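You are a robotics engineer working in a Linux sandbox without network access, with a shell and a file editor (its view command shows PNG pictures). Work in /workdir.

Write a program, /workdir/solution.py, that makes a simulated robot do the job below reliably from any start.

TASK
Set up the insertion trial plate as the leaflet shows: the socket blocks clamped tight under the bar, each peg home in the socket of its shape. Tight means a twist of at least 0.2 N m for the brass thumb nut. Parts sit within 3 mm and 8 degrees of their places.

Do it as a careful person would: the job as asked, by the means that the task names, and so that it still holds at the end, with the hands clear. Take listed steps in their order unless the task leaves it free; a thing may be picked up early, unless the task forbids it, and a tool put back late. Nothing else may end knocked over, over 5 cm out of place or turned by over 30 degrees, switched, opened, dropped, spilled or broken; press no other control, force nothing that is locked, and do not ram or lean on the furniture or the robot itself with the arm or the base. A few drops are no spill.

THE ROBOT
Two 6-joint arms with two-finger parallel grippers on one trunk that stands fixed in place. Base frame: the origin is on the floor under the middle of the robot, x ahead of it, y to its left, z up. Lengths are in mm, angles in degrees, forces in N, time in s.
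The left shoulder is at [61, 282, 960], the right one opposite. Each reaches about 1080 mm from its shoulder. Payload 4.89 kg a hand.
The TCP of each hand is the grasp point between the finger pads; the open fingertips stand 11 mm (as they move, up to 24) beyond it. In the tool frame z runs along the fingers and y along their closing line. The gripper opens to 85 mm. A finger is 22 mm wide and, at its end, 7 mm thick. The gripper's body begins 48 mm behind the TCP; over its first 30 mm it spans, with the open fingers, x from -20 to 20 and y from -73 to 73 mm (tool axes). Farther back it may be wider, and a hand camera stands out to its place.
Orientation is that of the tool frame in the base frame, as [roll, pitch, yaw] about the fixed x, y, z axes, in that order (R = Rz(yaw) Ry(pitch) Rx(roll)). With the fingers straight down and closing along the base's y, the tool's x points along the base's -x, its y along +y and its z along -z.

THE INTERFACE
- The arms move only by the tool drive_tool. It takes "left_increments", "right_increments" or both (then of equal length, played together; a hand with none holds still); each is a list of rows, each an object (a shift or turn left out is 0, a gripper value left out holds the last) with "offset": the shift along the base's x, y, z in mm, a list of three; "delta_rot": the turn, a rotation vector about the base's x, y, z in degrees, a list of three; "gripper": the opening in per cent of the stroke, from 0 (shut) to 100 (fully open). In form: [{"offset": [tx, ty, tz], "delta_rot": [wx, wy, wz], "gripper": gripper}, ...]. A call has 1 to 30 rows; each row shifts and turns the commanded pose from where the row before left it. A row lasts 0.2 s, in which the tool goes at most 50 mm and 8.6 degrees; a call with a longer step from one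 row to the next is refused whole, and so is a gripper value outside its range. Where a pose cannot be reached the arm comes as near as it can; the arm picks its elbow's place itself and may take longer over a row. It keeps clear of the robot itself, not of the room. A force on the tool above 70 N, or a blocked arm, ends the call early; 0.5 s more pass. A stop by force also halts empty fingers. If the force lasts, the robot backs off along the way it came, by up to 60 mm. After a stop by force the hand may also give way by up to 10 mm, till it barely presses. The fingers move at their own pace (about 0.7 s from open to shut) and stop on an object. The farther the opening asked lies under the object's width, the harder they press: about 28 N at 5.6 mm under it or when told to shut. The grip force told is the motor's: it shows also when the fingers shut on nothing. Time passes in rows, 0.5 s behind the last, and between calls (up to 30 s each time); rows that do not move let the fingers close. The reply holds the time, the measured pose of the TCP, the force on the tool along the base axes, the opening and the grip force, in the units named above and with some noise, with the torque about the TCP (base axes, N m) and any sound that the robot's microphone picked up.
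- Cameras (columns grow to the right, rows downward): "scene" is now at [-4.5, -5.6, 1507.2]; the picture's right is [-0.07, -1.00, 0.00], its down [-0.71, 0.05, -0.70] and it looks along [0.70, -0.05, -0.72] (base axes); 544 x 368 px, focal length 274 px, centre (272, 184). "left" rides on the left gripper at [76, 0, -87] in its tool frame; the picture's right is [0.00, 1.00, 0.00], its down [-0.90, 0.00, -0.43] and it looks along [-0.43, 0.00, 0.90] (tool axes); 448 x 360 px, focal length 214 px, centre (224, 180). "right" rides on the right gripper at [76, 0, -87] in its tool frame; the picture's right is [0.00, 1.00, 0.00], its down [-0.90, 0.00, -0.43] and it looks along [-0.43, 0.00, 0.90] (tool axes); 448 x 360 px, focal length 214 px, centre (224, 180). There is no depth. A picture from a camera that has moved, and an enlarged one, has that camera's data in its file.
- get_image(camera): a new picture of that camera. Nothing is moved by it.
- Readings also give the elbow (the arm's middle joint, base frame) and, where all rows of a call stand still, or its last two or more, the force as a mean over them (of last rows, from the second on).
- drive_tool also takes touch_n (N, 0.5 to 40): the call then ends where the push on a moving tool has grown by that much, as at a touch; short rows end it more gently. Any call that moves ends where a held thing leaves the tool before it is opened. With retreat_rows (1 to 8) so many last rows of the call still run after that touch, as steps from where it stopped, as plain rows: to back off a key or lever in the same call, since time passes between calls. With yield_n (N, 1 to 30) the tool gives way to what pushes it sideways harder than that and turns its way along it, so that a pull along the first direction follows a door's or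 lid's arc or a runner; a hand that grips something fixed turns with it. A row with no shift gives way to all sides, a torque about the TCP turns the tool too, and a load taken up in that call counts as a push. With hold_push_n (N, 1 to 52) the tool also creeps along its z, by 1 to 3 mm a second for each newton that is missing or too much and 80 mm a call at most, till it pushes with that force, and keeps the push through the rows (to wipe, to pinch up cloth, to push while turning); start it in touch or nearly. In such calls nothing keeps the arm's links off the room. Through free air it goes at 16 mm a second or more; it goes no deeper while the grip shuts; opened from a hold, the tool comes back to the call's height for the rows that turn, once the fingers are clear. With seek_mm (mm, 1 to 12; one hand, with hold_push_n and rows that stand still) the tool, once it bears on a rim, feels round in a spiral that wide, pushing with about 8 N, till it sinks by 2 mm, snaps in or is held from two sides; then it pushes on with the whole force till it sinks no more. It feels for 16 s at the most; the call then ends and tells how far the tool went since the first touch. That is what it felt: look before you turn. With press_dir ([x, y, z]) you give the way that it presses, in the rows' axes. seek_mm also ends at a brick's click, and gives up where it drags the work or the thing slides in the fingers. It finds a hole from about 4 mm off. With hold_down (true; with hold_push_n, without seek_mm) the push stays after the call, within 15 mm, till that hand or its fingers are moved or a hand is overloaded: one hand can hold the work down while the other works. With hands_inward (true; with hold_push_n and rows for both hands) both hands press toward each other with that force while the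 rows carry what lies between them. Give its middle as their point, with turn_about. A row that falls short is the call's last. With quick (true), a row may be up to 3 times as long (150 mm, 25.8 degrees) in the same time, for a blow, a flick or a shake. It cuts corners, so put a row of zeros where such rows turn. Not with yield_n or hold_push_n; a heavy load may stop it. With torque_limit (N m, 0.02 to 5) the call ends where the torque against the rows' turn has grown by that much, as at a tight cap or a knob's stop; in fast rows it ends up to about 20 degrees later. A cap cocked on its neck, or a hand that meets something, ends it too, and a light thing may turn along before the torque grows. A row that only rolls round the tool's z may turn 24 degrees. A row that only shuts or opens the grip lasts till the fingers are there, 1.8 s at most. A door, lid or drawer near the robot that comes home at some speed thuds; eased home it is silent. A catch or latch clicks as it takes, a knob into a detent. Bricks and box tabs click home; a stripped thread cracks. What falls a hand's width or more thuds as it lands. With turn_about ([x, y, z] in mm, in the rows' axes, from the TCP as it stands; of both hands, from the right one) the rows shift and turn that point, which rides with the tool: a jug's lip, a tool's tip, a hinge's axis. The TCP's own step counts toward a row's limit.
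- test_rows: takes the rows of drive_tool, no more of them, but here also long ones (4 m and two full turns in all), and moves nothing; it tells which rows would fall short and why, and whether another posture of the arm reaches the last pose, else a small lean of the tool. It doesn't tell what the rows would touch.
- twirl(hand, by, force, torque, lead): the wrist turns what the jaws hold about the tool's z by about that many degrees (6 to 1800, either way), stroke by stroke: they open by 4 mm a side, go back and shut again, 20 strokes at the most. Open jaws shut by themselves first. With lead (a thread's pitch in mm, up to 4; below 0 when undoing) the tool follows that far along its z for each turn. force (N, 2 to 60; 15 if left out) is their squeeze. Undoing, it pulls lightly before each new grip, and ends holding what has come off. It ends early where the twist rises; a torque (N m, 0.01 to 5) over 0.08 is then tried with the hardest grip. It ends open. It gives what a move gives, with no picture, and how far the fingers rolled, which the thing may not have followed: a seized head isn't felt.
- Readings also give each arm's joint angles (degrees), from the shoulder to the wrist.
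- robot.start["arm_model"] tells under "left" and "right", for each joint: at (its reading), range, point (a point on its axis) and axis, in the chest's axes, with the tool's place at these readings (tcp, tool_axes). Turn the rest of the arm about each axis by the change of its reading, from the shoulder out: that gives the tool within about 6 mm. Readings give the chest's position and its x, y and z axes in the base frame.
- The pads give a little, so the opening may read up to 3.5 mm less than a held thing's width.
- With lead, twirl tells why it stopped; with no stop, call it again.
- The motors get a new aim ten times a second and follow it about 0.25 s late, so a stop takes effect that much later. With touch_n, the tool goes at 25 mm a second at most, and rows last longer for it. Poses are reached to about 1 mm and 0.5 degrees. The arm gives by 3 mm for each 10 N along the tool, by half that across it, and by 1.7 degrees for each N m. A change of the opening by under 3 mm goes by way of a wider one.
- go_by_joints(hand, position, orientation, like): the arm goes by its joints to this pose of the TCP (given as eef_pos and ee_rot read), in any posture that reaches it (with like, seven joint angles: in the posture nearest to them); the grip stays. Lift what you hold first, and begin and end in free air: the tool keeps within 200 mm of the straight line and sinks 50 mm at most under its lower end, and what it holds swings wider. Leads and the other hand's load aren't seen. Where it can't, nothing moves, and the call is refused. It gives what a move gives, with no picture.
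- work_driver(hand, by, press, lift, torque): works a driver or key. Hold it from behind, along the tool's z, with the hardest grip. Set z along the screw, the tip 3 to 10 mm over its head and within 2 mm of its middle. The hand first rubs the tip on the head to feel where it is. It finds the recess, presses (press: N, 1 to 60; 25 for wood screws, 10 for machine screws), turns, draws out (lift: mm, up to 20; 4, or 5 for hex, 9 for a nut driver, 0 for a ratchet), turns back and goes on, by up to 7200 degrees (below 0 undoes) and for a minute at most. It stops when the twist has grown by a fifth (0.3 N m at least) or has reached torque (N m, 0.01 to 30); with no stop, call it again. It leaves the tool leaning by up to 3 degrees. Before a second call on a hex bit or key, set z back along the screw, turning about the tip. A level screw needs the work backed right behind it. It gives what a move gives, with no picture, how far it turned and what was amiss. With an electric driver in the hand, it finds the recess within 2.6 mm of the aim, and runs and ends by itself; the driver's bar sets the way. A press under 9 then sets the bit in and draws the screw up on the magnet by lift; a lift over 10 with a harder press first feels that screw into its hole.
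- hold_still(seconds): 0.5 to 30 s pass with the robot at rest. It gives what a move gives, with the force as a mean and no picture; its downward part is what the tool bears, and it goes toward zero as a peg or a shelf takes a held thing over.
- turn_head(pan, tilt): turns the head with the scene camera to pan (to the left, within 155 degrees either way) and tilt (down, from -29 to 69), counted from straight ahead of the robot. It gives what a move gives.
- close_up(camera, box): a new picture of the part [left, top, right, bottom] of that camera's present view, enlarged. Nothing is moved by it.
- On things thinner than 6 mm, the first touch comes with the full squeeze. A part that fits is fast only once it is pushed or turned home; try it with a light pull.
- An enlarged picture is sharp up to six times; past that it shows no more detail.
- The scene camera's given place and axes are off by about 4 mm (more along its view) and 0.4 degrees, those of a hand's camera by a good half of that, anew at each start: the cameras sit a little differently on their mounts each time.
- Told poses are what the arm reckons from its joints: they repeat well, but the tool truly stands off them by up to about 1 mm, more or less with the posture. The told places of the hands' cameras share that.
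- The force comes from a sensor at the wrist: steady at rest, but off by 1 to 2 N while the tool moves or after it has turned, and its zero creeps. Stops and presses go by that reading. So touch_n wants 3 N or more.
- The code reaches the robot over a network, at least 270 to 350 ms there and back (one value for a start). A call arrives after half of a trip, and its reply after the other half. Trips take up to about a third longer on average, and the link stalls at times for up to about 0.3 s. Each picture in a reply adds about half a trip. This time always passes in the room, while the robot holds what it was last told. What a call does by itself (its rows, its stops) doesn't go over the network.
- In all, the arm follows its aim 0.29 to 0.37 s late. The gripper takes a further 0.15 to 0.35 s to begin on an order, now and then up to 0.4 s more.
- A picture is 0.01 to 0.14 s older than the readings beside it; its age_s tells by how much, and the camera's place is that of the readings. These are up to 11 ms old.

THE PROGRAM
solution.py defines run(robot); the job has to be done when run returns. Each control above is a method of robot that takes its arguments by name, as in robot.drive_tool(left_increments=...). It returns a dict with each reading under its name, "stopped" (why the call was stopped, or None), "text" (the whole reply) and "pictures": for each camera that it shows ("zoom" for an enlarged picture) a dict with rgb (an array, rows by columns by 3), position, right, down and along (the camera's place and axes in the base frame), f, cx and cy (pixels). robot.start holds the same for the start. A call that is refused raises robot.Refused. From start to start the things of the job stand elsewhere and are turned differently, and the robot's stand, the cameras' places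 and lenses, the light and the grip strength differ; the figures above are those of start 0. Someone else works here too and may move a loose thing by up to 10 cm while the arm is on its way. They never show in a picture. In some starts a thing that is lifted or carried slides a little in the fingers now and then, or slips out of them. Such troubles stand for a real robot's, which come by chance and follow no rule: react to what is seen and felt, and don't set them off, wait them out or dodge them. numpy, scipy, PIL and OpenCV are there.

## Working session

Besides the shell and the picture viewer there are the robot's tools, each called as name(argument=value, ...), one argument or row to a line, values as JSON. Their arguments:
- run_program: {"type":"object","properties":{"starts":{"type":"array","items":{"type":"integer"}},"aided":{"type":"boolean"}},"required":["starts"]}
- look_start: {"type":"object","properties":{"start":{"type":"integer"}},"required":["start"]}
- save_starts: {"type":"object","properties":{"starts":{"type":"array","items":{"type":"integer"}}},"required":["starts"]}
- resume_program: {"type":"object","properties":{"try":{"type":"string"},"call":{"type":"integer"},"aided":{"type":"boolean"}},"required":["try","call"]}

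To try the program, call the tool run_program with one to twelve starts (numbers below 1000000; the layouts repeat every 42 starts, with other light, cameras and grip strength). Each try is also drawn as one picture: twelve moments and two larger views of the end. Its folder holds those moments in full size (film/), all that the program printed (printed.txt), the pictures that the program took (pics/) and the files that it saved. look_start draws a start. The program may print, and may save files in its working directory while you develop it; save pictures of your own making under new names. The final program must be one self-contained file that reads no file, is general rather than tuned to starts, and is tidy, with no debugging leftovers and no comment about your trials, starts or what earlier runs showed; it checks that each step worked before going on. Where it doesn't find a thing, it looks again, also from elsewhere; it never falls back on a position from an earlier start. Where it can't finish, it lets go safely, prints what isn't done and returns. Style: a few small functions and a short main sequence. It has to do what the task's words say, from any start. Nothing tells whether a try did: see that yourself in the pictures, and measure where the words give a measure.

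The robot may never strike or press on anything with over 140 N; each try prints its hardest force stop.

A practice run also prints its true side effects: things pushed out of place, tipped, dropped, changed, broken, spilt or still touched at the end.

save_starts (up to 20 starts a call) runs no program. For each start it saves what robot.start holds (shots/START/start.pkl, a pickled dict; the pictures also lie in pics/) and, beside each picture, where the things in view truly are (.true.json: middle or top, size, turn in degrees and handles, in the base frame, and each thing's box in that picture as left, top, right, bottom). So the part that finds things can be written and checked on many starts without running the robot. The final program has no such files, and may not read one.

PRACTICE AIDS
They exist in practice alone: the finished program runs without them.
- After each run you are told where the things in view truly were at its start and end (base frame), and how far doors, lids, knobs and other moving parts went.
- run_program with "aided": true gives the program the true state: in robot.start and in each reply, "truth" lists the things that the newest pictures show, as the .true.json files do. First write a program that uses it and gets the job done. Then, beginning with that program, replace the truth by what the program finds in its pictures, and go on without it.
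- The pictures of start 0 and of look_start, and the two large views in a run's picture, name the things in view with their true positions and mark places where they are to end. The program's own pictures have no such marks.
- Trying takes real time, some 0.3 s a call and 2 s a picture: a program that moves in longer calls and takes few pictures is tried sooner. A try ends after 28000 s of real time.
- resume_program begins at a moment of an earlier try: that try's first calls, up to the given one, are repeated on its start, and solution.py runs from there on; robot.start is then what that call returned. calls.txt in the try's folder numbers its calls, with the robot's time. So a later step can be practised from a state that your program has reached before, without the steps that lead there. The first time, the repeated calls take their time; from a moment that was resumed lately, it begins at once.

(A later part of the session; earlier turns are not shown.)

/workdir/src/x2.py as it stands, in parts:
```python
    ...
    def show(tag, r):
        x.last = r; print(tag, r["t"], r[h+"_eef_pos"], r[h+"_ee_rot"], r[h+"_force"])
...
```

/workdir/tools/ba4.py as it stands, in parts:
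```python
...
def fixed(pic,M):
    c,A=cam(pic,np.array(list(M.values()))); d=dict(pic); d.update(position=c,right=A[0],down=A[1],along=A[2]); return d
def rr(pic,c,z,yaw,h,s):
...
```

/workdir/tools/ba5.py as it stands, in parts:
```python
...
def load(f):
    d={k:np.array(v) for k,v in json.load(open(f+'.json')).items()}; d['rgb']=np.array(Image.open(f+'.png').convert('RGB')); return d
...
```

```bash
cd /workdir
cat > src/a_shapes.py <<'EOF'
"""Sets up the insertion trial plate: socket blocks, clamp bar, thumb nuts, pegs.

Parts are found by matching the edges of their models to pictures: roughly with
the head camera, then closely with a hand camera. Lengths are in mm, angles in
degrees; a pose is a 4 x 4 matrix in the base frame.
"""
from dataclasses import dataclass, field
from itertools import product

import cv2
import numpy as np
from scipy.spatial.transform import Rotation

# ------------------------------------------------------------------ poses

X, Y, Z = np.eye(3)


def shift(*offset):
    pose = np.eye(4)
    pose[:3, 3] = np.ravel(offset)
    return pose


def turn(rotvec):
    pose = np.eye(4)
    pose[:3, :3] = Rotation.from_rotvec(rotvec, degrees=True).as_matrix()
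    return pose


def frame(origin, y_axis, z_axis):
    pose = shift(origin)
    pose[:3, :3] = np.column_stack([np.cross(y_axis, z_axis), y_axis, z_axis])
    return pose


def apply(pose, points):
    return np.asarray(points) @ pose[:3, :3].T + pose[:3, 3]


def turn_about(pose, rotvec, point):
    return shift(point) @ turn(rotvec) @ shift(-np.asarray(point)) @ pose


def rotvec_between(start, end):
    return Rotation.from_matrix(end[:3, :3] @ start[:3, :3].T).as_rotvec(degrees=True)


def unit(vectors):
    return vectors / np.maximum(np.linalg.norm(vectors, axis=-1, keepdims=True), 1e-9)


def grid(*axes):
    return np.stack(np.meshgrid(*axes, indexing="ij"), -1).reshape(-1, len(axes))


def span(half, step):
    return np.arange(-int(half / step), int(half / step) + 1) * float(step)


inv = np.linalg.inv

# ------------------------------------------------------------------ models


def rectangle(x0, x1, y0, y1):
    return np.array([(x0, y0), (x1, y0), (x1, y1), (x0, y1)], float)


def arc(x, y, radius, start, end, pieces):
    angles = np.radians(np.linspace(start, end, pieces + 1))
    return np.column_stack([x + radius * np.cos(angles), y + radius * np.sin(angles)])


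def circle(x, y, radius, pieces=24):
    return arc(x, y, radius / np.cos(np.pi / pieces), 0, 360, pieces)[:-1]


def side_normals(outline):
    along = unit(np.roll(outline, -1, 0) - outline)
    return np.column_stack([along[:, 1], -along[:, 0], np.zeros(len(outline))])


def grown(outline, by):
    after = side_normals(outline)[:, :2]
    before = np.roll(after, 1, 0)
    return outline + by * (before + after) / (1 + (before * after).sum(1, keepdims=True))


def edge(start, end, face_a, face_b, step, smooth=False):
    """Samples of an edge: point, direction, the normals of its two faces, smoothness."""
    start, end = np.array(start, float), np.array(end, float)
    count = max(1, round(np.linalg.norm(end - start) / step))
    points = start + np.outer((np.arange(count) + 0.5) / count, end - start)
    return np.column_stack([points, np.tile([*unit(end - start), *face_a, *face_b, smooth], (count, 1))])


def rim(outline, z, step, up=1, inner=0, outer=0):
    """A level loop of edges; inner and outer tell how far the faces beside it lean outward."""
    def face(side, lean):
        return np.sin(np.radians(lean)) * side + np.cos(np.radians(lean)) * up * Z
    return np.vstack([edge([*a, z], [*b, z], face(side, inner), face(side, outer), step)
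                      for a, b, side in zip(outline, np.roll(outline, -1, 0), side_normals(outline))])


def prism_edges(outline, z0, z1, step, chamfer=0.0):
    sides = side_normals(outline)
    edges = [edge([*corner, z0 + chamfer], [*corner, z1 - chamfer], a, b, 1.5 * step, a @ b > 0.8)
             for corner, a, b in zip(outline, np.roll(sides, 1, 0), sides)]
    for z, up in ((z0, -1), (z1, 1)):
        edges.append(rim(outline, z - up * chamfer, step, up, 45 if chamfer else 0, 90))
        if chamfer:
            edges.append(rim(grown(outline, -chamfer), z, step, up, 0, 45))
    return np.vstack(edges)


class Prism:
    """A convex solid between two heights."""

    def __init__(self, outline, z0, z1):
        sides = side_normals(outline)
        self.normals = np.vstack([sides, Z, -Z])
        self.limits = np.append((sides[:, :2] * outline).sum(1), [z1, -z0])
        self.corners = np.array([[*corner, z] for z in (z0, z1) for corner in outline])

    def distance(self, points):
        return (points @ self.normals.T - self.limits).max(-1)

    def hides(self, points, eye):
        room = self.limits - 0.5 - points @ self.normals.T
        rate = (eye - points) @ self.normals.T + 1e-9
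        enter = np.where(rate < 0, room / rate, 0).max(1)
        leave = np.where(rate > 0, room / rate, 1).min(1)
        return np.maximum(enter, 0) < leave


@dataclass(eq=False)
class Shape:
    edges: np.ndarray
    solids: list
    grips: list = field(default_factory=list)   # (point, closing direction, width)
    twins: list = field(default_factory=lambda: [np.eye(4)])   # turns that leave it the same
    fallen: list = field(default_factory=list)  # turns that lay it on another face

    @property
    def corners(self):
        return np.vstack([solid.corners for solid in self.solids])

    def resting(self, attitude):
        """The pose, turned by attitude, with the middle over the origin and the foot at z = 0."""
        corners = apply(attitude, self.corners)
        low, high = corners.min(0), corners.max(0)
        return shift(-(low[0] + high[0]) / 2, -(low[1] + high[1]) / 2, -low[2]) @ attitude


TABLE_Z = 740.0
PLATE_HEIGHT, POCKET_DEPTH = 12.0, 6.0
POCKET_YS, POCKET_X = (96, 32, -32, -96), 4.0
STUD_YS, STUD_X, STUD_HEIGHT = (146, -146), 27.0, 35.0
BLOCK_HEIGHT, TONGUE_HEIGHT, SOCKET_DEPTH = 34.0, 12.0, 26.0
BAR_HEIGHT, NUT_HEIGHT, PEG_LENGTH = 12.0, 15.0, 60.0
HALF_TURN = turn(180 * Z)
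SECTIONS = {
    "arch": np.vstack([[(-8.5, -9), (8.5, -9)], arc(0, 0.5, 8.5, 0, 180, 8)]),
    "oval": np.vstack([arc(6, 0, 6, -90, 90, 6), arc(-6, 0, 6, 90, 270, 6)]),
    "keystone": np.array([(-6, -8), (6, -8), (11, 8), (-11, 8)], float),
    "diamond": np.array([(14, 0), (0, 10), (-14, 0), (0, -10)], float),
}
LEAFLET_ORDER = (("red", "arch"), ("green", "oval"), ("yellow", "keystone"), ("purple", "diamond"))


def plate_shape():
    """Its origin is the middle of the top face; the studs stand on the +x side."""
    outline = rectangle(-49, 49, -162, 162)
    edges = [rim(outline, 0, 4)]
    edges += [rim(rectangle(POCKET_X - 32.45, POCKET_X + 32.45, y - 21.45, y + 21.45), 0, 6) for y in POCKET_YS]
    edges += [rim(circle(x, y, 4, 12), 0, 3) for x in (-1, -35) for y in STUD_YS]
    edges += [edge([*corner, 6], [*corner, STUD_HEIGHT - 2], a, b, 3, True) for y in STUD_YS
              for ring in [circle(STUD_X, y, 2.98)]
              for corner, a, b in zip(ring, np.roll(side_normals(ring), 1, 0), side_normals(ring))]
    studs = [Prism(circle(STUD_X, y, 3, 8), 0, STUD_HEIGHT) for y in STUD_YS]
    return Shape(np.vstack(edges), [Prism(outline, -PLATE_HEIGHT, 0)] + studs)


def block_shape(section):
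    """Its origin lies under the socket; the tongue points along +y."""
    tower, tongue = rectangle(-20, 20, -20, 20), rectangle(-20, 20, 20, 42)
    edges = np.vstack([prism_edges(grown(tower, -0.2), 0.2, BLOCK_HEIGHT - 0.2, 3),
                       prism_edges(grown(tongue, -0.2), 0.2, TONGUE_HEIGHT - 0.2, 3)])
    seam = (abs(edges[:, 1] - 20) < 0.3) & (edges[:, 2] < TONGUE_HEIGHT)
    edges = np.vstack([edges[~seam], rim(grown(section, 1.43), BLOCK_HEIGHT, 2)])
    return Shape(edges, [Prism(tower, 0, BLOCK_HEIGHT), Prism(tongue, 0, TONGUE_HEIGHT)],
                 grips=[((0, 0, 22), X, 40), ((0, 0, 24), Y, 40)],
                 fallen=[turn(90 * Y), turn(-90 * Y), turn(90 * X), turn(180 * Y), turn(-135 * X)])


def peg_shape(section):
    sides = side_normals(section)
    lengths = np.linalg.norm(np.roll(section, -1, 0) - section, axis=1)
    flats = sides[lengths > 8]
    grips = [((0, 0, 48), a, np.ptp(section @ a[:2])) for i, a in enumerate(flats)
             if (flats[i + 1:] @ a < -0.999).any()]
    same = all(np.linalg.norm(section + corner, axis=1).min() < 0.01 for corner in section)
    twins = [np.eye(4), HALF_TURN] if same else [np.eye(4)]
    twins += [shift(0, 0, PEG_LENGTH) @ turn(180 * Y) @ twin for twin in twins]
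    return Shape(prism_edges(section, 0, PEG_LENGTH, 2, chamfer=0.9), [Prism(section, 0, PEG_LENGTH)],
                 grips, twins, [inv(frame([0, 0, 0], Z, -side)) for side in flats if side[0] > -0.01])


def bar_shape():
    beam, handle = rectangle(-158, 158, -7.5, 7.5), rectangle(-22, 22, -7, 7)
    edges = [prism_edges(grown(beam, -0.2), 0.2, BAR_HEIGHT - 0.1, 4),
             prism_edges(grown(handle, -0.3), BAR_HEIGHT, 39.8, 2)]
    edges += [rim(circle(x, 0, 3.75, 8), BAR_HEIGHT, 3) for x in STUD_YS]
    return Shape(np.vstack(edges), [Prism(beam, 0, BAR_HEIGHT), Prism(handle, BAR_HEIGHT, 40)],
                 grips=[((0, 0, 32), Y, 14)], twins=[np.eye(4), HALF_TURN],
                 fallen=[turn(90 * X)])


def nut_shape():
    head, hub = circle(0, 0, 12.35, 32), circle(0, 0, 7.1, 16)
    edges = [prism_edges(head, 5, NUT_HEIGHT, 2.5), prism_edges(hub, 0, 5, 2.5),
             rim(circle(0, 0, 3.8, 16), NUT_HEIGHT, 2), rim(circle(0, 0, 3.8, 16), 0, 2, up=-1)]
    return Shape(np.vstack(edges), [Prism(circle(0, 0, 12.4, 12), 5, NUT_HEIGHT), Prism(circle(0, 0, 7, 8), 0, 5)],
                 grips=[((0, 0, 10), X, 25)], twins=[turn(a * Z) for a in range(0, 360, 30)],
                 fallen=[turn(180 * X), turn(90 * X)])


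def pad_marks():
    """The light side faces of the fully open finger pads, in the tool frame."""
    edges = []
    for side in (-1, 1):
        inner, outer, back = side * 44.27, side * 49.38, side * 42.79
        edges += [edge([11, y, -22], [11, y, 5], X, X, 1) for y in (inner, outer)]
        edges += [edge([11, inner + side, z], [11, outer - side, z], X, X, 0.25) for z in (-24.75, 9.3)]
        edges.append(edge([-11, back, -18], [-11, back, 2], X, X, 1))
    return Shape(np.vstack(edges), [])


PLATE, BAR, NUT, PADS = plate_shape(), bar_shape(), nut_shape(), pad_marks()
BLOCKS = {colour: block_shape(SECTIONS[name]) for colour, name in LEAFLET_ORDER}
PEGS = {name: peg_shape(section) for name, section in SECTIONS.items()}


def fingertip(opening):
    """How far the fingertips stand beyond the TCP; they swing on an arc."""
    return np.sqrt(57.15 ** 2 - (opening / 2 - 5.7) ** 2) - 32.7


def hand_boxes(opening):
    """The gripper and its camera as boxes (low corner, high corner) in the tool frame."""
    tip, half = fingertip(opening), opening / 2
    finger = [((-11, half, tip - 8), (11, half + 7.5, tip)),
              ((-11, half, tip - 35), (11, half + 15, tip - 8)),
              ((-20, half, tip - 47), (20, half + 19, tip - 35)),
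              ((-20, half, tip - 62), (20, min(half + 36, 74), tip - 47))]
    mirrored = [((x0, -y1, z0), (x1, -y0, z1)) for (x0, y0, z0), (x1, y1, z1) in finger]
    wide = min(half + 50, 74)
    return finger + mirrored + [((-20, -wide, -78), (20, wide, -48)), ((-40, -70, -150), (40, 70, -78)),
                                ((40, -28, -125), (102, 28, -70))]

EOF
cat > src/b_vision.py <<'EOF'

# ------------------------------------------------------------------ edge matching

DIRECTIONS = 12


class View:
    """A picture and its camera, whose pose has x to the right, y down and z along the view."""

    def __init__(self, picture, camera):
        self.rgb = np.asarray(picture["rgb"], np.float32)
        self.camera, self.focal = camera, picture["f"]
        self.centre = np.array([picture["cx"], picture["cy"]]) - 0.5
        self.covered = np.zeros(self.rgb.shape[:2], np.uint8)
        self.smooth = cv2.GaussianBlur(self.rgb, (0, 0), 0.8)
        self.maps = {}

    def project(self, points):
        local = (points - self.camera[:3, 3]) @ self.camera[:3, :3]
        return self.centre + self.focal * local[..., :2] / np.maximum(local[..., 2:], 1)

    def scale(self, points):
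        """Pixels to the mm at these points."""
        return self.focal / np.maximum((points - self.camera[:3, 3]) @ self.camera[:3, 2], 1)

    def ground(self, pixels, z):
        """Where these pixels look at the height z."""
        pixels = np.asarray(pixels, float)
        rays = np.concatenate([(pixels - self.centre) / self.focal, np.ones_like(pixels[..., :1])], -1)
        rays = rays @ self.camera[:3, :3].T
        return self.camera[:3, 3] + rays * (z - self.camera[2, 3]) / np.minimum(rays[..., 2:], -1e-3)

    def cover(self, hulls):
        """Marks what lies behind these convex bodies as not to be seen."""
        self.covered[:] = 0
        for corners in hulls:
            pixels = np.clip(self.project(corners), -9999, 9999).astype(np.int32)
            cv2.fillConvexPoly(self.covered, cv2.convexHull(pixels), 1)
        return self

    def lookup(self, pixels):
        """The rows and columns of these pixels, and whether they are in plain view."""
        height, width = self.covered.shape
        cols = np.clip(pixels[..., 0] + 0.5, 0, width - 1).astype(np.intp)
        rows = np.clip(pixels[..., 1] + 0.5, 0, height - 1).astype(np.intp)
        inside = (cols > 2) & (cols < width - 3) & (rows > 2) & (rows < height - 3)
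        return rows, cols, inside & (self.covered[rows, cols] == 0)

    def edge_map(self, slack):
        """For each direction, how surely (0 to 1) a sharp edge lies within slack pixels."""
        if slack in self.maps:
            return self.maps[slack]
        if slack:
            disc = cv2.getStructuringElement(cv2.MORPH_ELLIPSE, (2 * slack + 1,) * 2)
            maps = [cv2.blur(cv2.dilate(layer, disc), (slack | 1,) * 2) for layer in self.edge_map(0)]
        else:
            detail = cv2.GaussianBlur(self.rgb, (0, 0), 1.0) - cv2.GaussianBlur(self.rgb, (0, 0), 4.0)
            gx, gy = (cv2.Sobel(detail, cv2.CV_32F, *order) / 8 for order in ((1, 0), (0, 1)))
            xx, xy, yy = (cv2.GaussianBlur((a * b).sum(2), (0, 0), 1.0) for a, b in ((gx, gx), (gx, gy), (gy, gy)))
            self.noise = max(float(np.percentile(np.sqrt(xx + yy), 35)), 0.15)
            maps = []
            for angle in np.arange(DIRECTIONS) * np.pi / DIRECTIONS:
                c, s = float(np.cos(angle)), float(np.sin(angle))
                across = np.maximum(c * c * xx + 2 * c * s * xy + s * s * yy, 0)
                strength = np.sqrt(across) - 1.7 * np.sqrt(np.maximum(xx + yy - across, 0))
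                strength = np.maximum(strength, 0)
                maps.append(strength / (strength + 1.5 * self.noise))
        self.maps[slack] = np.array(maps)
        return self.maps[slack]


def visible_edges(shape, pose, view):
    """The model's edge points that face the camera, and their normals in the picture."""
    eye = apply(inv(pose), view.camera[:3, 3])
    edges = shape.edges
    a, b = (((eye - edges[:, :3]) * edges[:, k:k + 3]).sum(1) > 0 for k in (6, 9))
    edges = edges[np.where(edges[:, 12] > 0, a != b, a | b)]
    for solid in shape.solids:
        edges = edges[~solid.hides(edges[:, :3], eye)]
    points = apply(pose, edges[:, :3])
    along = (view.project(points + edges[:, 3:6] @ pose[:3, :3].T) - view.project(points))
    plain = np.linalg.norm(along, axis=1) > 0.2 * view.scale(points)
    return points[plain], unit(along[plain, ::-1] * [1, -1])


def scores(shape, views, pose, shifts, slack):
    """For each shift of the pose, the share of the model's edges that the views show."""
    total, count = np.zeros(len(shifts)), np.zeros(len(shifts))
    for view in views:
        points, normals = visible_edges(shape, pose, view)
        if not len(points):
            continue
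        layers = np.round(np.arctan2(normals[:, 1], normals[:, 0]) / np.pi * DIRECTIONS).astype(int) % DIRECTIONS
        rows, cols, seen = view.lookup(view.project(points + shifts[:, None]))
        pixels = int(min(round(slack * np.median(view.scale(points))), 9))
        total += (view.edge_map(pixels)[layers, rows, cols] * seen).sum(1)
        count += seen.sum(1)
    return total / (count + 10)


def search(shape, views, poses, shifts, slack):
    """The best shift of each of these poses, as (score, pose), best first."""
    found = []
    for pose in poses:
        result = scores(shape, views, pose, shifts, slack)
        found.append((result.max(), shift(shifts[result.argmax()]) @ pose))
    return sorted(found, key=lambda item: -item[0])


def nearest_edges(view, pixels, normals, reach):
    """How far along the normals the clearest near edge lies, in pixels, and how clear it is."""
    steps = span(reach + 1.5, 0.5)
    profile = 0
    for aside in (-1.2, 0, 1.2):
        at = pixels[:, None] + normals[:, None] * steps[:, None] + aside * normals[:, None, ::-1] * [1, -1]
        profile += cv2.remap(view.smooth, *at.astype(np.float32).transpose(2, 0, 1), cv2.INTER_LINEAR) / 3
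    slope = np.linalg.norm(profile[:, 2:] - profile[:, :-2], axis=2)
    before, here, after, steps = slope[:, :-2], slope[:, 1:-1], slope[:, 2:], steps[2:-2]
    view.edge_map(0)
    clear = (here ** 2 / (here ** 2 + (5 * view.noise) ** 2)) * (here > before) * (here >= after)
    best = np.arange(len(pixels)), (clear * np.exp(-(steps / reach) ** 2)).argmax(1)
    bend = np.minimum(before[best] - 2 * here[best] + after[best], -1e-6)
    return steps[best[1]] + np.clip(0.25 * (before[best] - after[best]) / bend, -0.5, 0.5), clear[best]


def refine(shape, views, pose, axes, leeway):
    """Least squares fit to the edges. leeway tells how far the pose may be off, in mm along
    and in degrees about the axes of the frame axes. Returns (score, pose)."""
    moved, leeway = np.zeros(6), np.array(leeway, float)
    origin, basis = axes[:3, 3], axes[:3, :3]
    for reach in (0.8, 0.6, 0.45, 0.35, 0.35):
        normal, pull = np.diag(leeway ** -2), -moved / leeway ** 2
        for view in views:
            points, normals = visible_edges(shape, pose, view)
            seen = view.lookup(view.project(points))[2]
            if not seen.any():
                continue
            points, normals = points[seen], normals[seen]
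            pixels, scale = view.project(points), np.median(view.scale(points))
            reach_px = max(reach * scale, 1.2)
            offsets, clear = nearest_edges(view, pixels, normals, reach_px)
            motions = [axis for axis in basis.T] + [np.cross(np.radians(axis), points - origin) for axis in basis.T]
            slopes = np.column_stack([((view.project(points + 0.01 * motion) - pixels) * normals).sum(1) * 100
                                      for motion in motions])
            weights = clear / (1 + (2 * offsets / reach_px) ** 2) / (0.7 ** 2 + (0.15 * scale) ** 2)
            normal += slopes.T @ (slopes * weights[:, None])
            pull += slopes.T @ (offsets * weights)
        step = np.linalg.solve(normal, pull)
        moved += step
        pose = shift(basis @ step[:3]) @ turn_about(pose, basis @ step[3:], origin)
    return scores(shape, views, pose, np.zeros((1, 3)), 0)[0], pose


def settle(shape, views, pose, lift=0.0):
    """Fine fit of a thing at rest that is within 2 mm of pose, and within lift in height."""
    corners = apply(pose, shape.corners)
    middle = (corners.min(0) + corners.max(0)) / 2
    step = min(np.degrees(0.6 / np.linalg.norm((corners - middle)[:, :2], axis=1).max()), 2.5)
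    poses = [turn_about(pose, angle * Z, middle) for angle in span(3 * step, step)]
    pose = search(shape, views, poses, grid(span(2.1, 0.7), span(2.1, 0.7), span(lift, 1.5)), 0.3)[0][1]
    return refine(shape, views, pose, shift(middle), (2, 2, 0.5 + lift / 2, 0.2, 0.2, 3 * step))


def find(shape, views, spot, radius, attitudes, heights):
    """Looks for a thing at rest near spot, turned any way about the vertical. Returns (score, pose)."""
    found = []
    for attitude in attitudes:
        rest = shape.resting(attitude)
        size = np.linalg.norm(apply(rest, shape.corners)[:, :2], axis=1).max()
        upright = [twin for twin in shape.twins if (attitude @ twin @ inv(attitude))[2, 2] > 0.99]
        yaws = np.arange(0, 360 / len(upright), min(np.degrees(2.2 / size), 8)) if len(upright) < 9 else [0]
        poses = [shift(spot[0], spot[1], TABLE_Z) @ turn(yaw * Z) @ rest for yaw in yaws]
        found += search(shape, views, poses, grid(span(radius, 2), span(radius, 2), heights), 1.2)
    found.sort(key=lambda item: -item[0])
    distinct = []
    for _, pose in found[:30]:
        if len(distinct) < 4 and all(np.linalg.norm(rotvec_between(pose, other)) > 15 for other in distinct):
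            distinct.append(pose)
    lift = 3.0 if len(heights) > 1 else 0.0
    return max((settle(shape, views, pose, lift) for pose in distinct), key=lambda item: item[0])


MOUNT = shift(75.9, 0, -87) @ turn(-25.5 * Y) @ turn(90 * Z)


def told_camera(picture):
    camera = shift(picture["position"])
    axes = np.column_stack([picture["right"], picture["down"], picture["along"]])
    camera[:3, :3] = Rotation.from_matrix(axes).as_matrix()
    return camera


def fit_mount(pictures):
    """The hand camera's true pose in the tool frame, from pictures of the open fingers."""
    views = [View(picture, MOUNT) for picture in pictures]
    coarse = grid(span(8, 0.8), span(8, 0.8), span(15, 1.0)) @ MOUNT[:3, :3].T
    pose = search(PADS, views, [np.eye(4)], coarse, 0.5)[0][1]
    pose = search(PADS, views, [pose], grid(span(1, 0.25), span(1, 0.25), span(2, 0.4)) @ MOUNT[:3, :3].T, 0)[0][1]
    score, pose = refine(PADS, views, pose, np.eye(4), (2, 2, 2, 0.25, 0.25, 0.25))
    return score, inv(pose) @ MOUNT

EOF
cat > src/c_arm.py <<'EOF'

# ------------------------------------------------------------------ reach and clearance

HANDS = ("left", "right")
SIDE = {"left": 1, "right": -1}
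DOWN = turn(180 * Y)
ARM_LENGTH, WRIST_LIMIT = 812.0, 168.0


def posture(hand, tool):
    """For this tool pose: the distance from shoulder to wrist, the wrist's height,
    the heading of the arm, and the angle of its last joint."""
    pivot = tool[:3, 3] - 242 * tool[:3, 2] - [60, 420 * SIDE[hand], 960]
    heading = np.arctan2(pivot[1], pivot[0]) + SIDE[hand] * np.arcsin(133 / max(np.hypot(*pivot[:2]), 140))
    ahead, aside = np.array([np.cos(heading), np.sin(heading), 0]), np.array([-np.sin(heading), np.cos(heading), 0])
    link = unit(np.cross(tool[:3, 2], aside))
    wrist = pivot - 100 * link
    twist = np.arctan2(np.cross(tool[:3, 0], link) @ tool[:3, 2] * -1, -tool[:3, 0] @ link)
    return np.hypot(wrist @ ahead, wrist[2]), 960 + wrist[2], np.degrees(heading), np.degrees(twist)


def reachable(hand, tool):
    length, height, _, twist = posture(hand, tool)
    return 300 < length < ARM_LENGTH and height > TABLE_Z + 135 and abs(twist) < WRIST_LIMIT


def lean_of(tool):
    """The level rotation vector that leans a tool which points straight down into this one."""
    axis = np.cross(-Z, tool[:3, 2])
    return unit(axis) * np.degrees(np.arctan2(np.linalg.norm(axis), -tool[2, 2]))


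def yaw_of(hand, tool):
    """The tool's turn about the vertical, counted the way round that its last joint goes."""
    upright = turn(-lean_of(tool)) @ tool
    yaw = np.degrees(np.arctan2(-upright[1, 0], -upright[0, 0]))
    expected = sum(posture(hand, tool)[2:])
    return expected + (yaw - expected + 180) % 360 - 180


def tool_pose(position, lean, yaw):
    return shift(position) @ turn(lean) @ turn(yaw * Z) @ DOWN


def rows_between(hand, start, end, step=45.0):
    """Rows of drive_tool that go in a straight line and keep the last joint in its range."""
    a, b = (np.concatenate([pose[:3, 3], lean_of(pose), [yaw_of(hand, pose)]]) for pose in (start, end))
    angle = np.linalg.norm((b - a)[3:5]) + abs(b[6] - a[6])
    count = int(max(np.linalg.norm((b - a)[:3]) / step, angle / 8) + 1)
    poses = [tool_pose(s[:3], s[3:6], s[6]) for s in np.linspace(a, b, count + 1)]
    return [{"offset": (q[:3, 3] - p[:3, 3]).tolist(), "delta_rot": rotvec_between(p, q).tolist()}
            for p, q in zip(poses, poses[1:])]

EOF
cat > src/x4.py <<'EOF'
import pickle
def run(robot):
    last=[robot.start]; log=[]
    def tool(h):
        T=shift(last[0][h+"_eef_pos"]); T[:3,:3]=Rotation.from_euler("xyz",last[0][h+"_ee_rot"],degrees=True).as_matrix(); return T
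    def go(h,T):
        rows=rows_between(h,tool(h),T)+[{},{}]
        for i in range(0,len(rows),30): last[0]=robot.drive_tool(**{h+"_increments":rows[i:i+30]})
        e=np.linalg.norm(tool(h)[:3,3]-T[:3,3])
        if e>2.5: print("short",h,e,posture(h,T),last[0][h+"_joint angles"])
    def zoom(cam,uv,k,tag,truth=None):
        W,H=(544,368) if cam=="scene" else (448,360)
        u=np.clip(uv[0],k*W/H,W-k*W/H);v=np.clip(uv[1],k,H-k)
        r=robot.close_up(camera=cam,box=[int(round(b)) for b in (u-k*W/H,v-k,u+k*W/H,v+k)])
        log.append(dict(tag=tag,cam=cam,pic=r["pictures"]["zoom"],truth=truth or r.get("truth")))
    def hand_zoom(h,P,half,tag,truth=None):
        q=apply(inv(tool(h)@MOUNT),P); zoom(h,(224+214.5*q[0]/q[2],180+214.5*q[1]/q[2]),max(30,min(180,214.5*half/q[2])),tag,truth)
    park={h:tool_pose([430,590*SIDE[h],1020],0*Z,0) for h in HANDS}
    for h in HANDS: go(h,park[h])
    last[0]=robot.turn_head(pan=0,tilt=44)
    r=robot.get_image(camera="scene"); pic=r["pictures"]["scene"]; log.append(dict(tag="scene",cam="scene",pic=pic,truth=r["truth"]))
    T=r["truth"]; V=View(pic,told_camera(pic))
    for y in (380,-40,-460):
        P=np.array([790,y,760.]); zoom("scene",V.project(P),200*V.scale(P),"survey")
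    for h in HANDS:
        go(h,tool_pose([760,110*SIDE[h],930],0*Z,0))
        r=robot.get_image(camera=h); log.append(dict(tag="full",cam=h,pic=r["pictures"][h],truth=r["truth"]))
        hand_zoom(h,apply(tool(h),[0,0,-4]),47,"pads")
        for s in(-1,1): hand_zoom(h,apply(tool(h),[5,47*s,-8]),22,"pad")
        go(h,tool_pose([800,110*SIDE[h],850],0*Z,25*-SIDE[h]))
        r=robot.get_image(camera=h); log.append(dict(tag="full",cam=h,pic=r["pictures"][h],truth=r["truth"]))
        for t in sorted(T,key=lambda t:t["centre"][1]):
            c=np.array(t["centre"])
            if t["name"] in("leaflet","peg holder") or (c[1]>0)!=(h=="left"): continue
            for lean in (0,10,20,30):
                d=unit(np.array([c[0]-60,c[1]-420*SIDE[h],0])); yaw=np.degrees(np.arctan2(d[1],d[0]))*.5
                P=tool_pose([0,0,0],lean*np.cross(d,Z),yaw); ray=P[:3,:3]@unit(np.array([-.36,0,1])); cam=P[:3,:3]@MOUNT[:3,3]
                P[:3,3]=c-cam-ray*(c[2]-cam[2]-(900 if "bar" in t["name"] else 850))/ray[2]
                if reachable(h,P): break
            go(h,P); hand_zoom(h,c,150 if "bar" in t["name"] else 50 if "block" in t["name"] else 42,"part",t)
        go(h,park[h])
    pickle.dump(log,open("log.pkl","wb"))
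EOF
cat src/a_shapes.py src/b_vision.py src/c_arm.py > lib.py; cat lib.py src/x4.py > solution.py; python3 -c "
from lib import *
print(MOUNT.round(3))
import pickle
S=pickle.load(open('shots/1/start.pkl','rb'))
for h in HANDS:
    T=shift(S[h+'_eef_pos']); T[:3,:3]=Rotation.from_euler('xyz',S[h+'_ee_rot'],degrees=True).as_matrix()
    print(posture(h,T),S[h+'_joint angles'],yaw_of(h,T), [ (round(posture(h,tool_pose([700,0,800],0*Z,y))[3]),round(yaw_of(h,tool_pose([700,0,800],0*Z,y)))) for y in (0,90,170,-170)])
print({k:(len(v.edges),[(g[1].round(2),round(g[2],1)) for g in v.grips],len(v.twins),len(v.fallen)) for k,v in PEGS.items()}, len(PLATE.edges),len(NUT.edges),len(BAR.edges),len(BLOCKS['red'].edges))
"
```

```text
[[  0.     -0.903  -0.431  75.9  ]
 [  1.      0.      0.      0.   ]
 [  0.     -0.431   0.903 -87.   ]
 [  0.      0.      0.      1.   ]]
(np.float64(499.1054649532559), np.float64(1287.6267528782148), np.float64(-7.794974179002999), np.float64(7.894962305904408)) [7.7, -0.4, 0.0, 104.8, 104.4, 90.0, 7.7] 0.10000000000002274 [(23, 0), (113, 90), (-167, -190), (-147, -170)]
(np.float64(504.3742417170093), np.float64(1272.539706945582), np.float64(10.319563614517689), np.float64(-10.319569215368425)) [10.2, 2.7, 0.0, 103.9, 106.5, 89.9, 10.2] -8.726650688117843e-05 [(-23, 0), (67, 90), (147, 170), (167, 190)]
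{'arch': (329, [(array([ 1., -0.,  0.]), np.float64(17.0))], 2, 2), 'oval': (386, [(array([0., 1., 0.]), np.float64(12.0))], 4, 2), 'keystone': (200, [(array([ 0., -1.,  0.]), np.float64(16.0))], 2, 3), 'diamond': (212, [(array([0.58, 0.81, 0.  ]), np.float64(16.3)), (array([-0.58,  0.81,  0.  ]), np.float64(16.3))], 4, 2)} 834 240 508 213
```

```bash
cd /workdir && ls -la . src tools runs && wc -l src/*.py
```

```text
.:
total 88
drwxr-xr-x  8 agent agent  4096 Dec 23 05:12 .
drwxr-xr-x 22 root  root   4096 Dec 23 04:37 ..
-rw-r--r--  1 agent agent 23844 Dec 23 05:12 lib.py
drwxr-xr-x  2 agent agent  4096 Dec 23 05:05 pics
drwxr-xr-x 19 agent agent  4096 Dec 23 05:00 runs
drwxr-xr-x 22 agent agent  4096 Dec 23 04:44 shots
-rw-r--r--  1 agent agent 26543 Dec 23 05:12 solution.py
drwxr-xr-x  2 agent agent  4096 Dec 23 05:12 src
drwxr-xr-x  3 agent agent  4096 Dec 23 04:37 start0
drwxr-xr-x  2 agent agent  4096 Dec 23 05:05 tools

runs:
total 76
drwxr-xr-x 19 agent agent 4096 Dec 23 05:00 .
drwxr-xr-x  8 agent agent 4096 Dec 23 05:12 ..
drwxr-xr-x  3 agent agent 4096 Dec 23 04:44 002_start1
drwxr-xr-x  4 agent agent 4096 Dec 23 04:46 003_start0
drwxr-xr-x  4 agent agent 4096 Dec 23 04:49 004_start1
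drwxr-xr-x  4 agent agent 4096 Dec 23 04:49 004_start12
drwxr-xr-x  4 agent agent 4096 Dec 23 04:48 004_start13
drwxr-xr-x  4 agent agent 4096 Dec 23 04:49 004_start14
drwxr-xr-x  4 agent agent 4096 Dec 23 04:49 004_start15
drwxr-xr-x  4 agent agent 4096 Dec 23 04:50 004_start16
drwxr-xr-x  4 agent agent 4096 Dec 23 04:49 004_start17
drwxr-xr-x  4 agent agent 4096 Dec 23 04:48 004_start18
drwxr-xr-x  4 agent agent 4096 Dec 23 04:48 004_start2
drwxr-xr-x  4 agent agent 4096 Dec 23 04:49 004_start4
drwxr-xr-x  4 agent agent 4096 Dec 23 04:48 004_start5
drwxr-xr-x  4 agent agent 4096 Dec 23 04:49 004_start9
drwxr-xr-x  4 agent agent 4096 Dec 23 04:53 005_start0
drwxr-xr-x  4 agent agent 4096 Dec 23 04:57 006_start0
drwxr-xr-x  4 agent agent 4096 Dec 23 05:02 007_start0

src:
total 56
drwxr-xr-x 2 agent agent  4096 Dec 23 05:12 .
drwxr-xr-x 8 agent agent  4096 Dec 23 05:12 ..
-rw-r--r-- 1 agent agent 11030 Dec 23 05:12 a_shapes.py
-rw-r--r-- 1 agent agent 10413 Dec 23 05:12 b_vision.py
-rw-r--r-- 1 agent agent  2401 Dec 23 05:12 c_arm.py
-rw-r--r-- 1 agent agent   947 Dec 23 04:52 x1.py
-rw-r--r-- 1 agent agent  2094 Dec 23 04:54 x2.py
-rw-r--r-- 1 agent agent  1185 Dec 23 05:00 x3.py
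-rw-r--r-- 1 agent agent  2699 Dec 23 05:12 x4.py
-rw-r--r-- 1 agent agent  2127 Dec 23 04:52 x_core.py

tools:
total 40
drwxr-xr-x 2 agent agent 4096 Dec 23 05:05 .
drwxr-xr-x 8 agent agent 4096 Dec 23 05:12 ..
-rw-r--r-- 1 agent agent 4028 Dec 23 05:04 ba.py
-rw-r--r-- 1 agent agent  824 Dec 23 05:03 ba1.py
-rw-r--r-- 1 agent agent 2544 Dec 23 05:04 ba2.py
-rw-r--r-- 1 agent agent 1165 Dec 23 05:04 ba3.py
-rw-r--r-- 1 agent agent 1998 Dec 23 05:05 ba4.py
-rw-r--r-- 1 agent agent 3230 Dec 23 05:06 ba5.py
-rw-r--r-- 1 agent agent  971 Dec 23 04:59 rect.py
-rw-r--r-- 1 agent agent  526 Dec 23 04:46 sheet.py
  261 src/a_shapes.py
  201 src/b_vision.py
   53 src/c_arm.py
   23 src/x1.py
   34 src/x2.py
   24 src/x3.py
   42 src/x4.py
   37 src/x_core.py
  675 total
```

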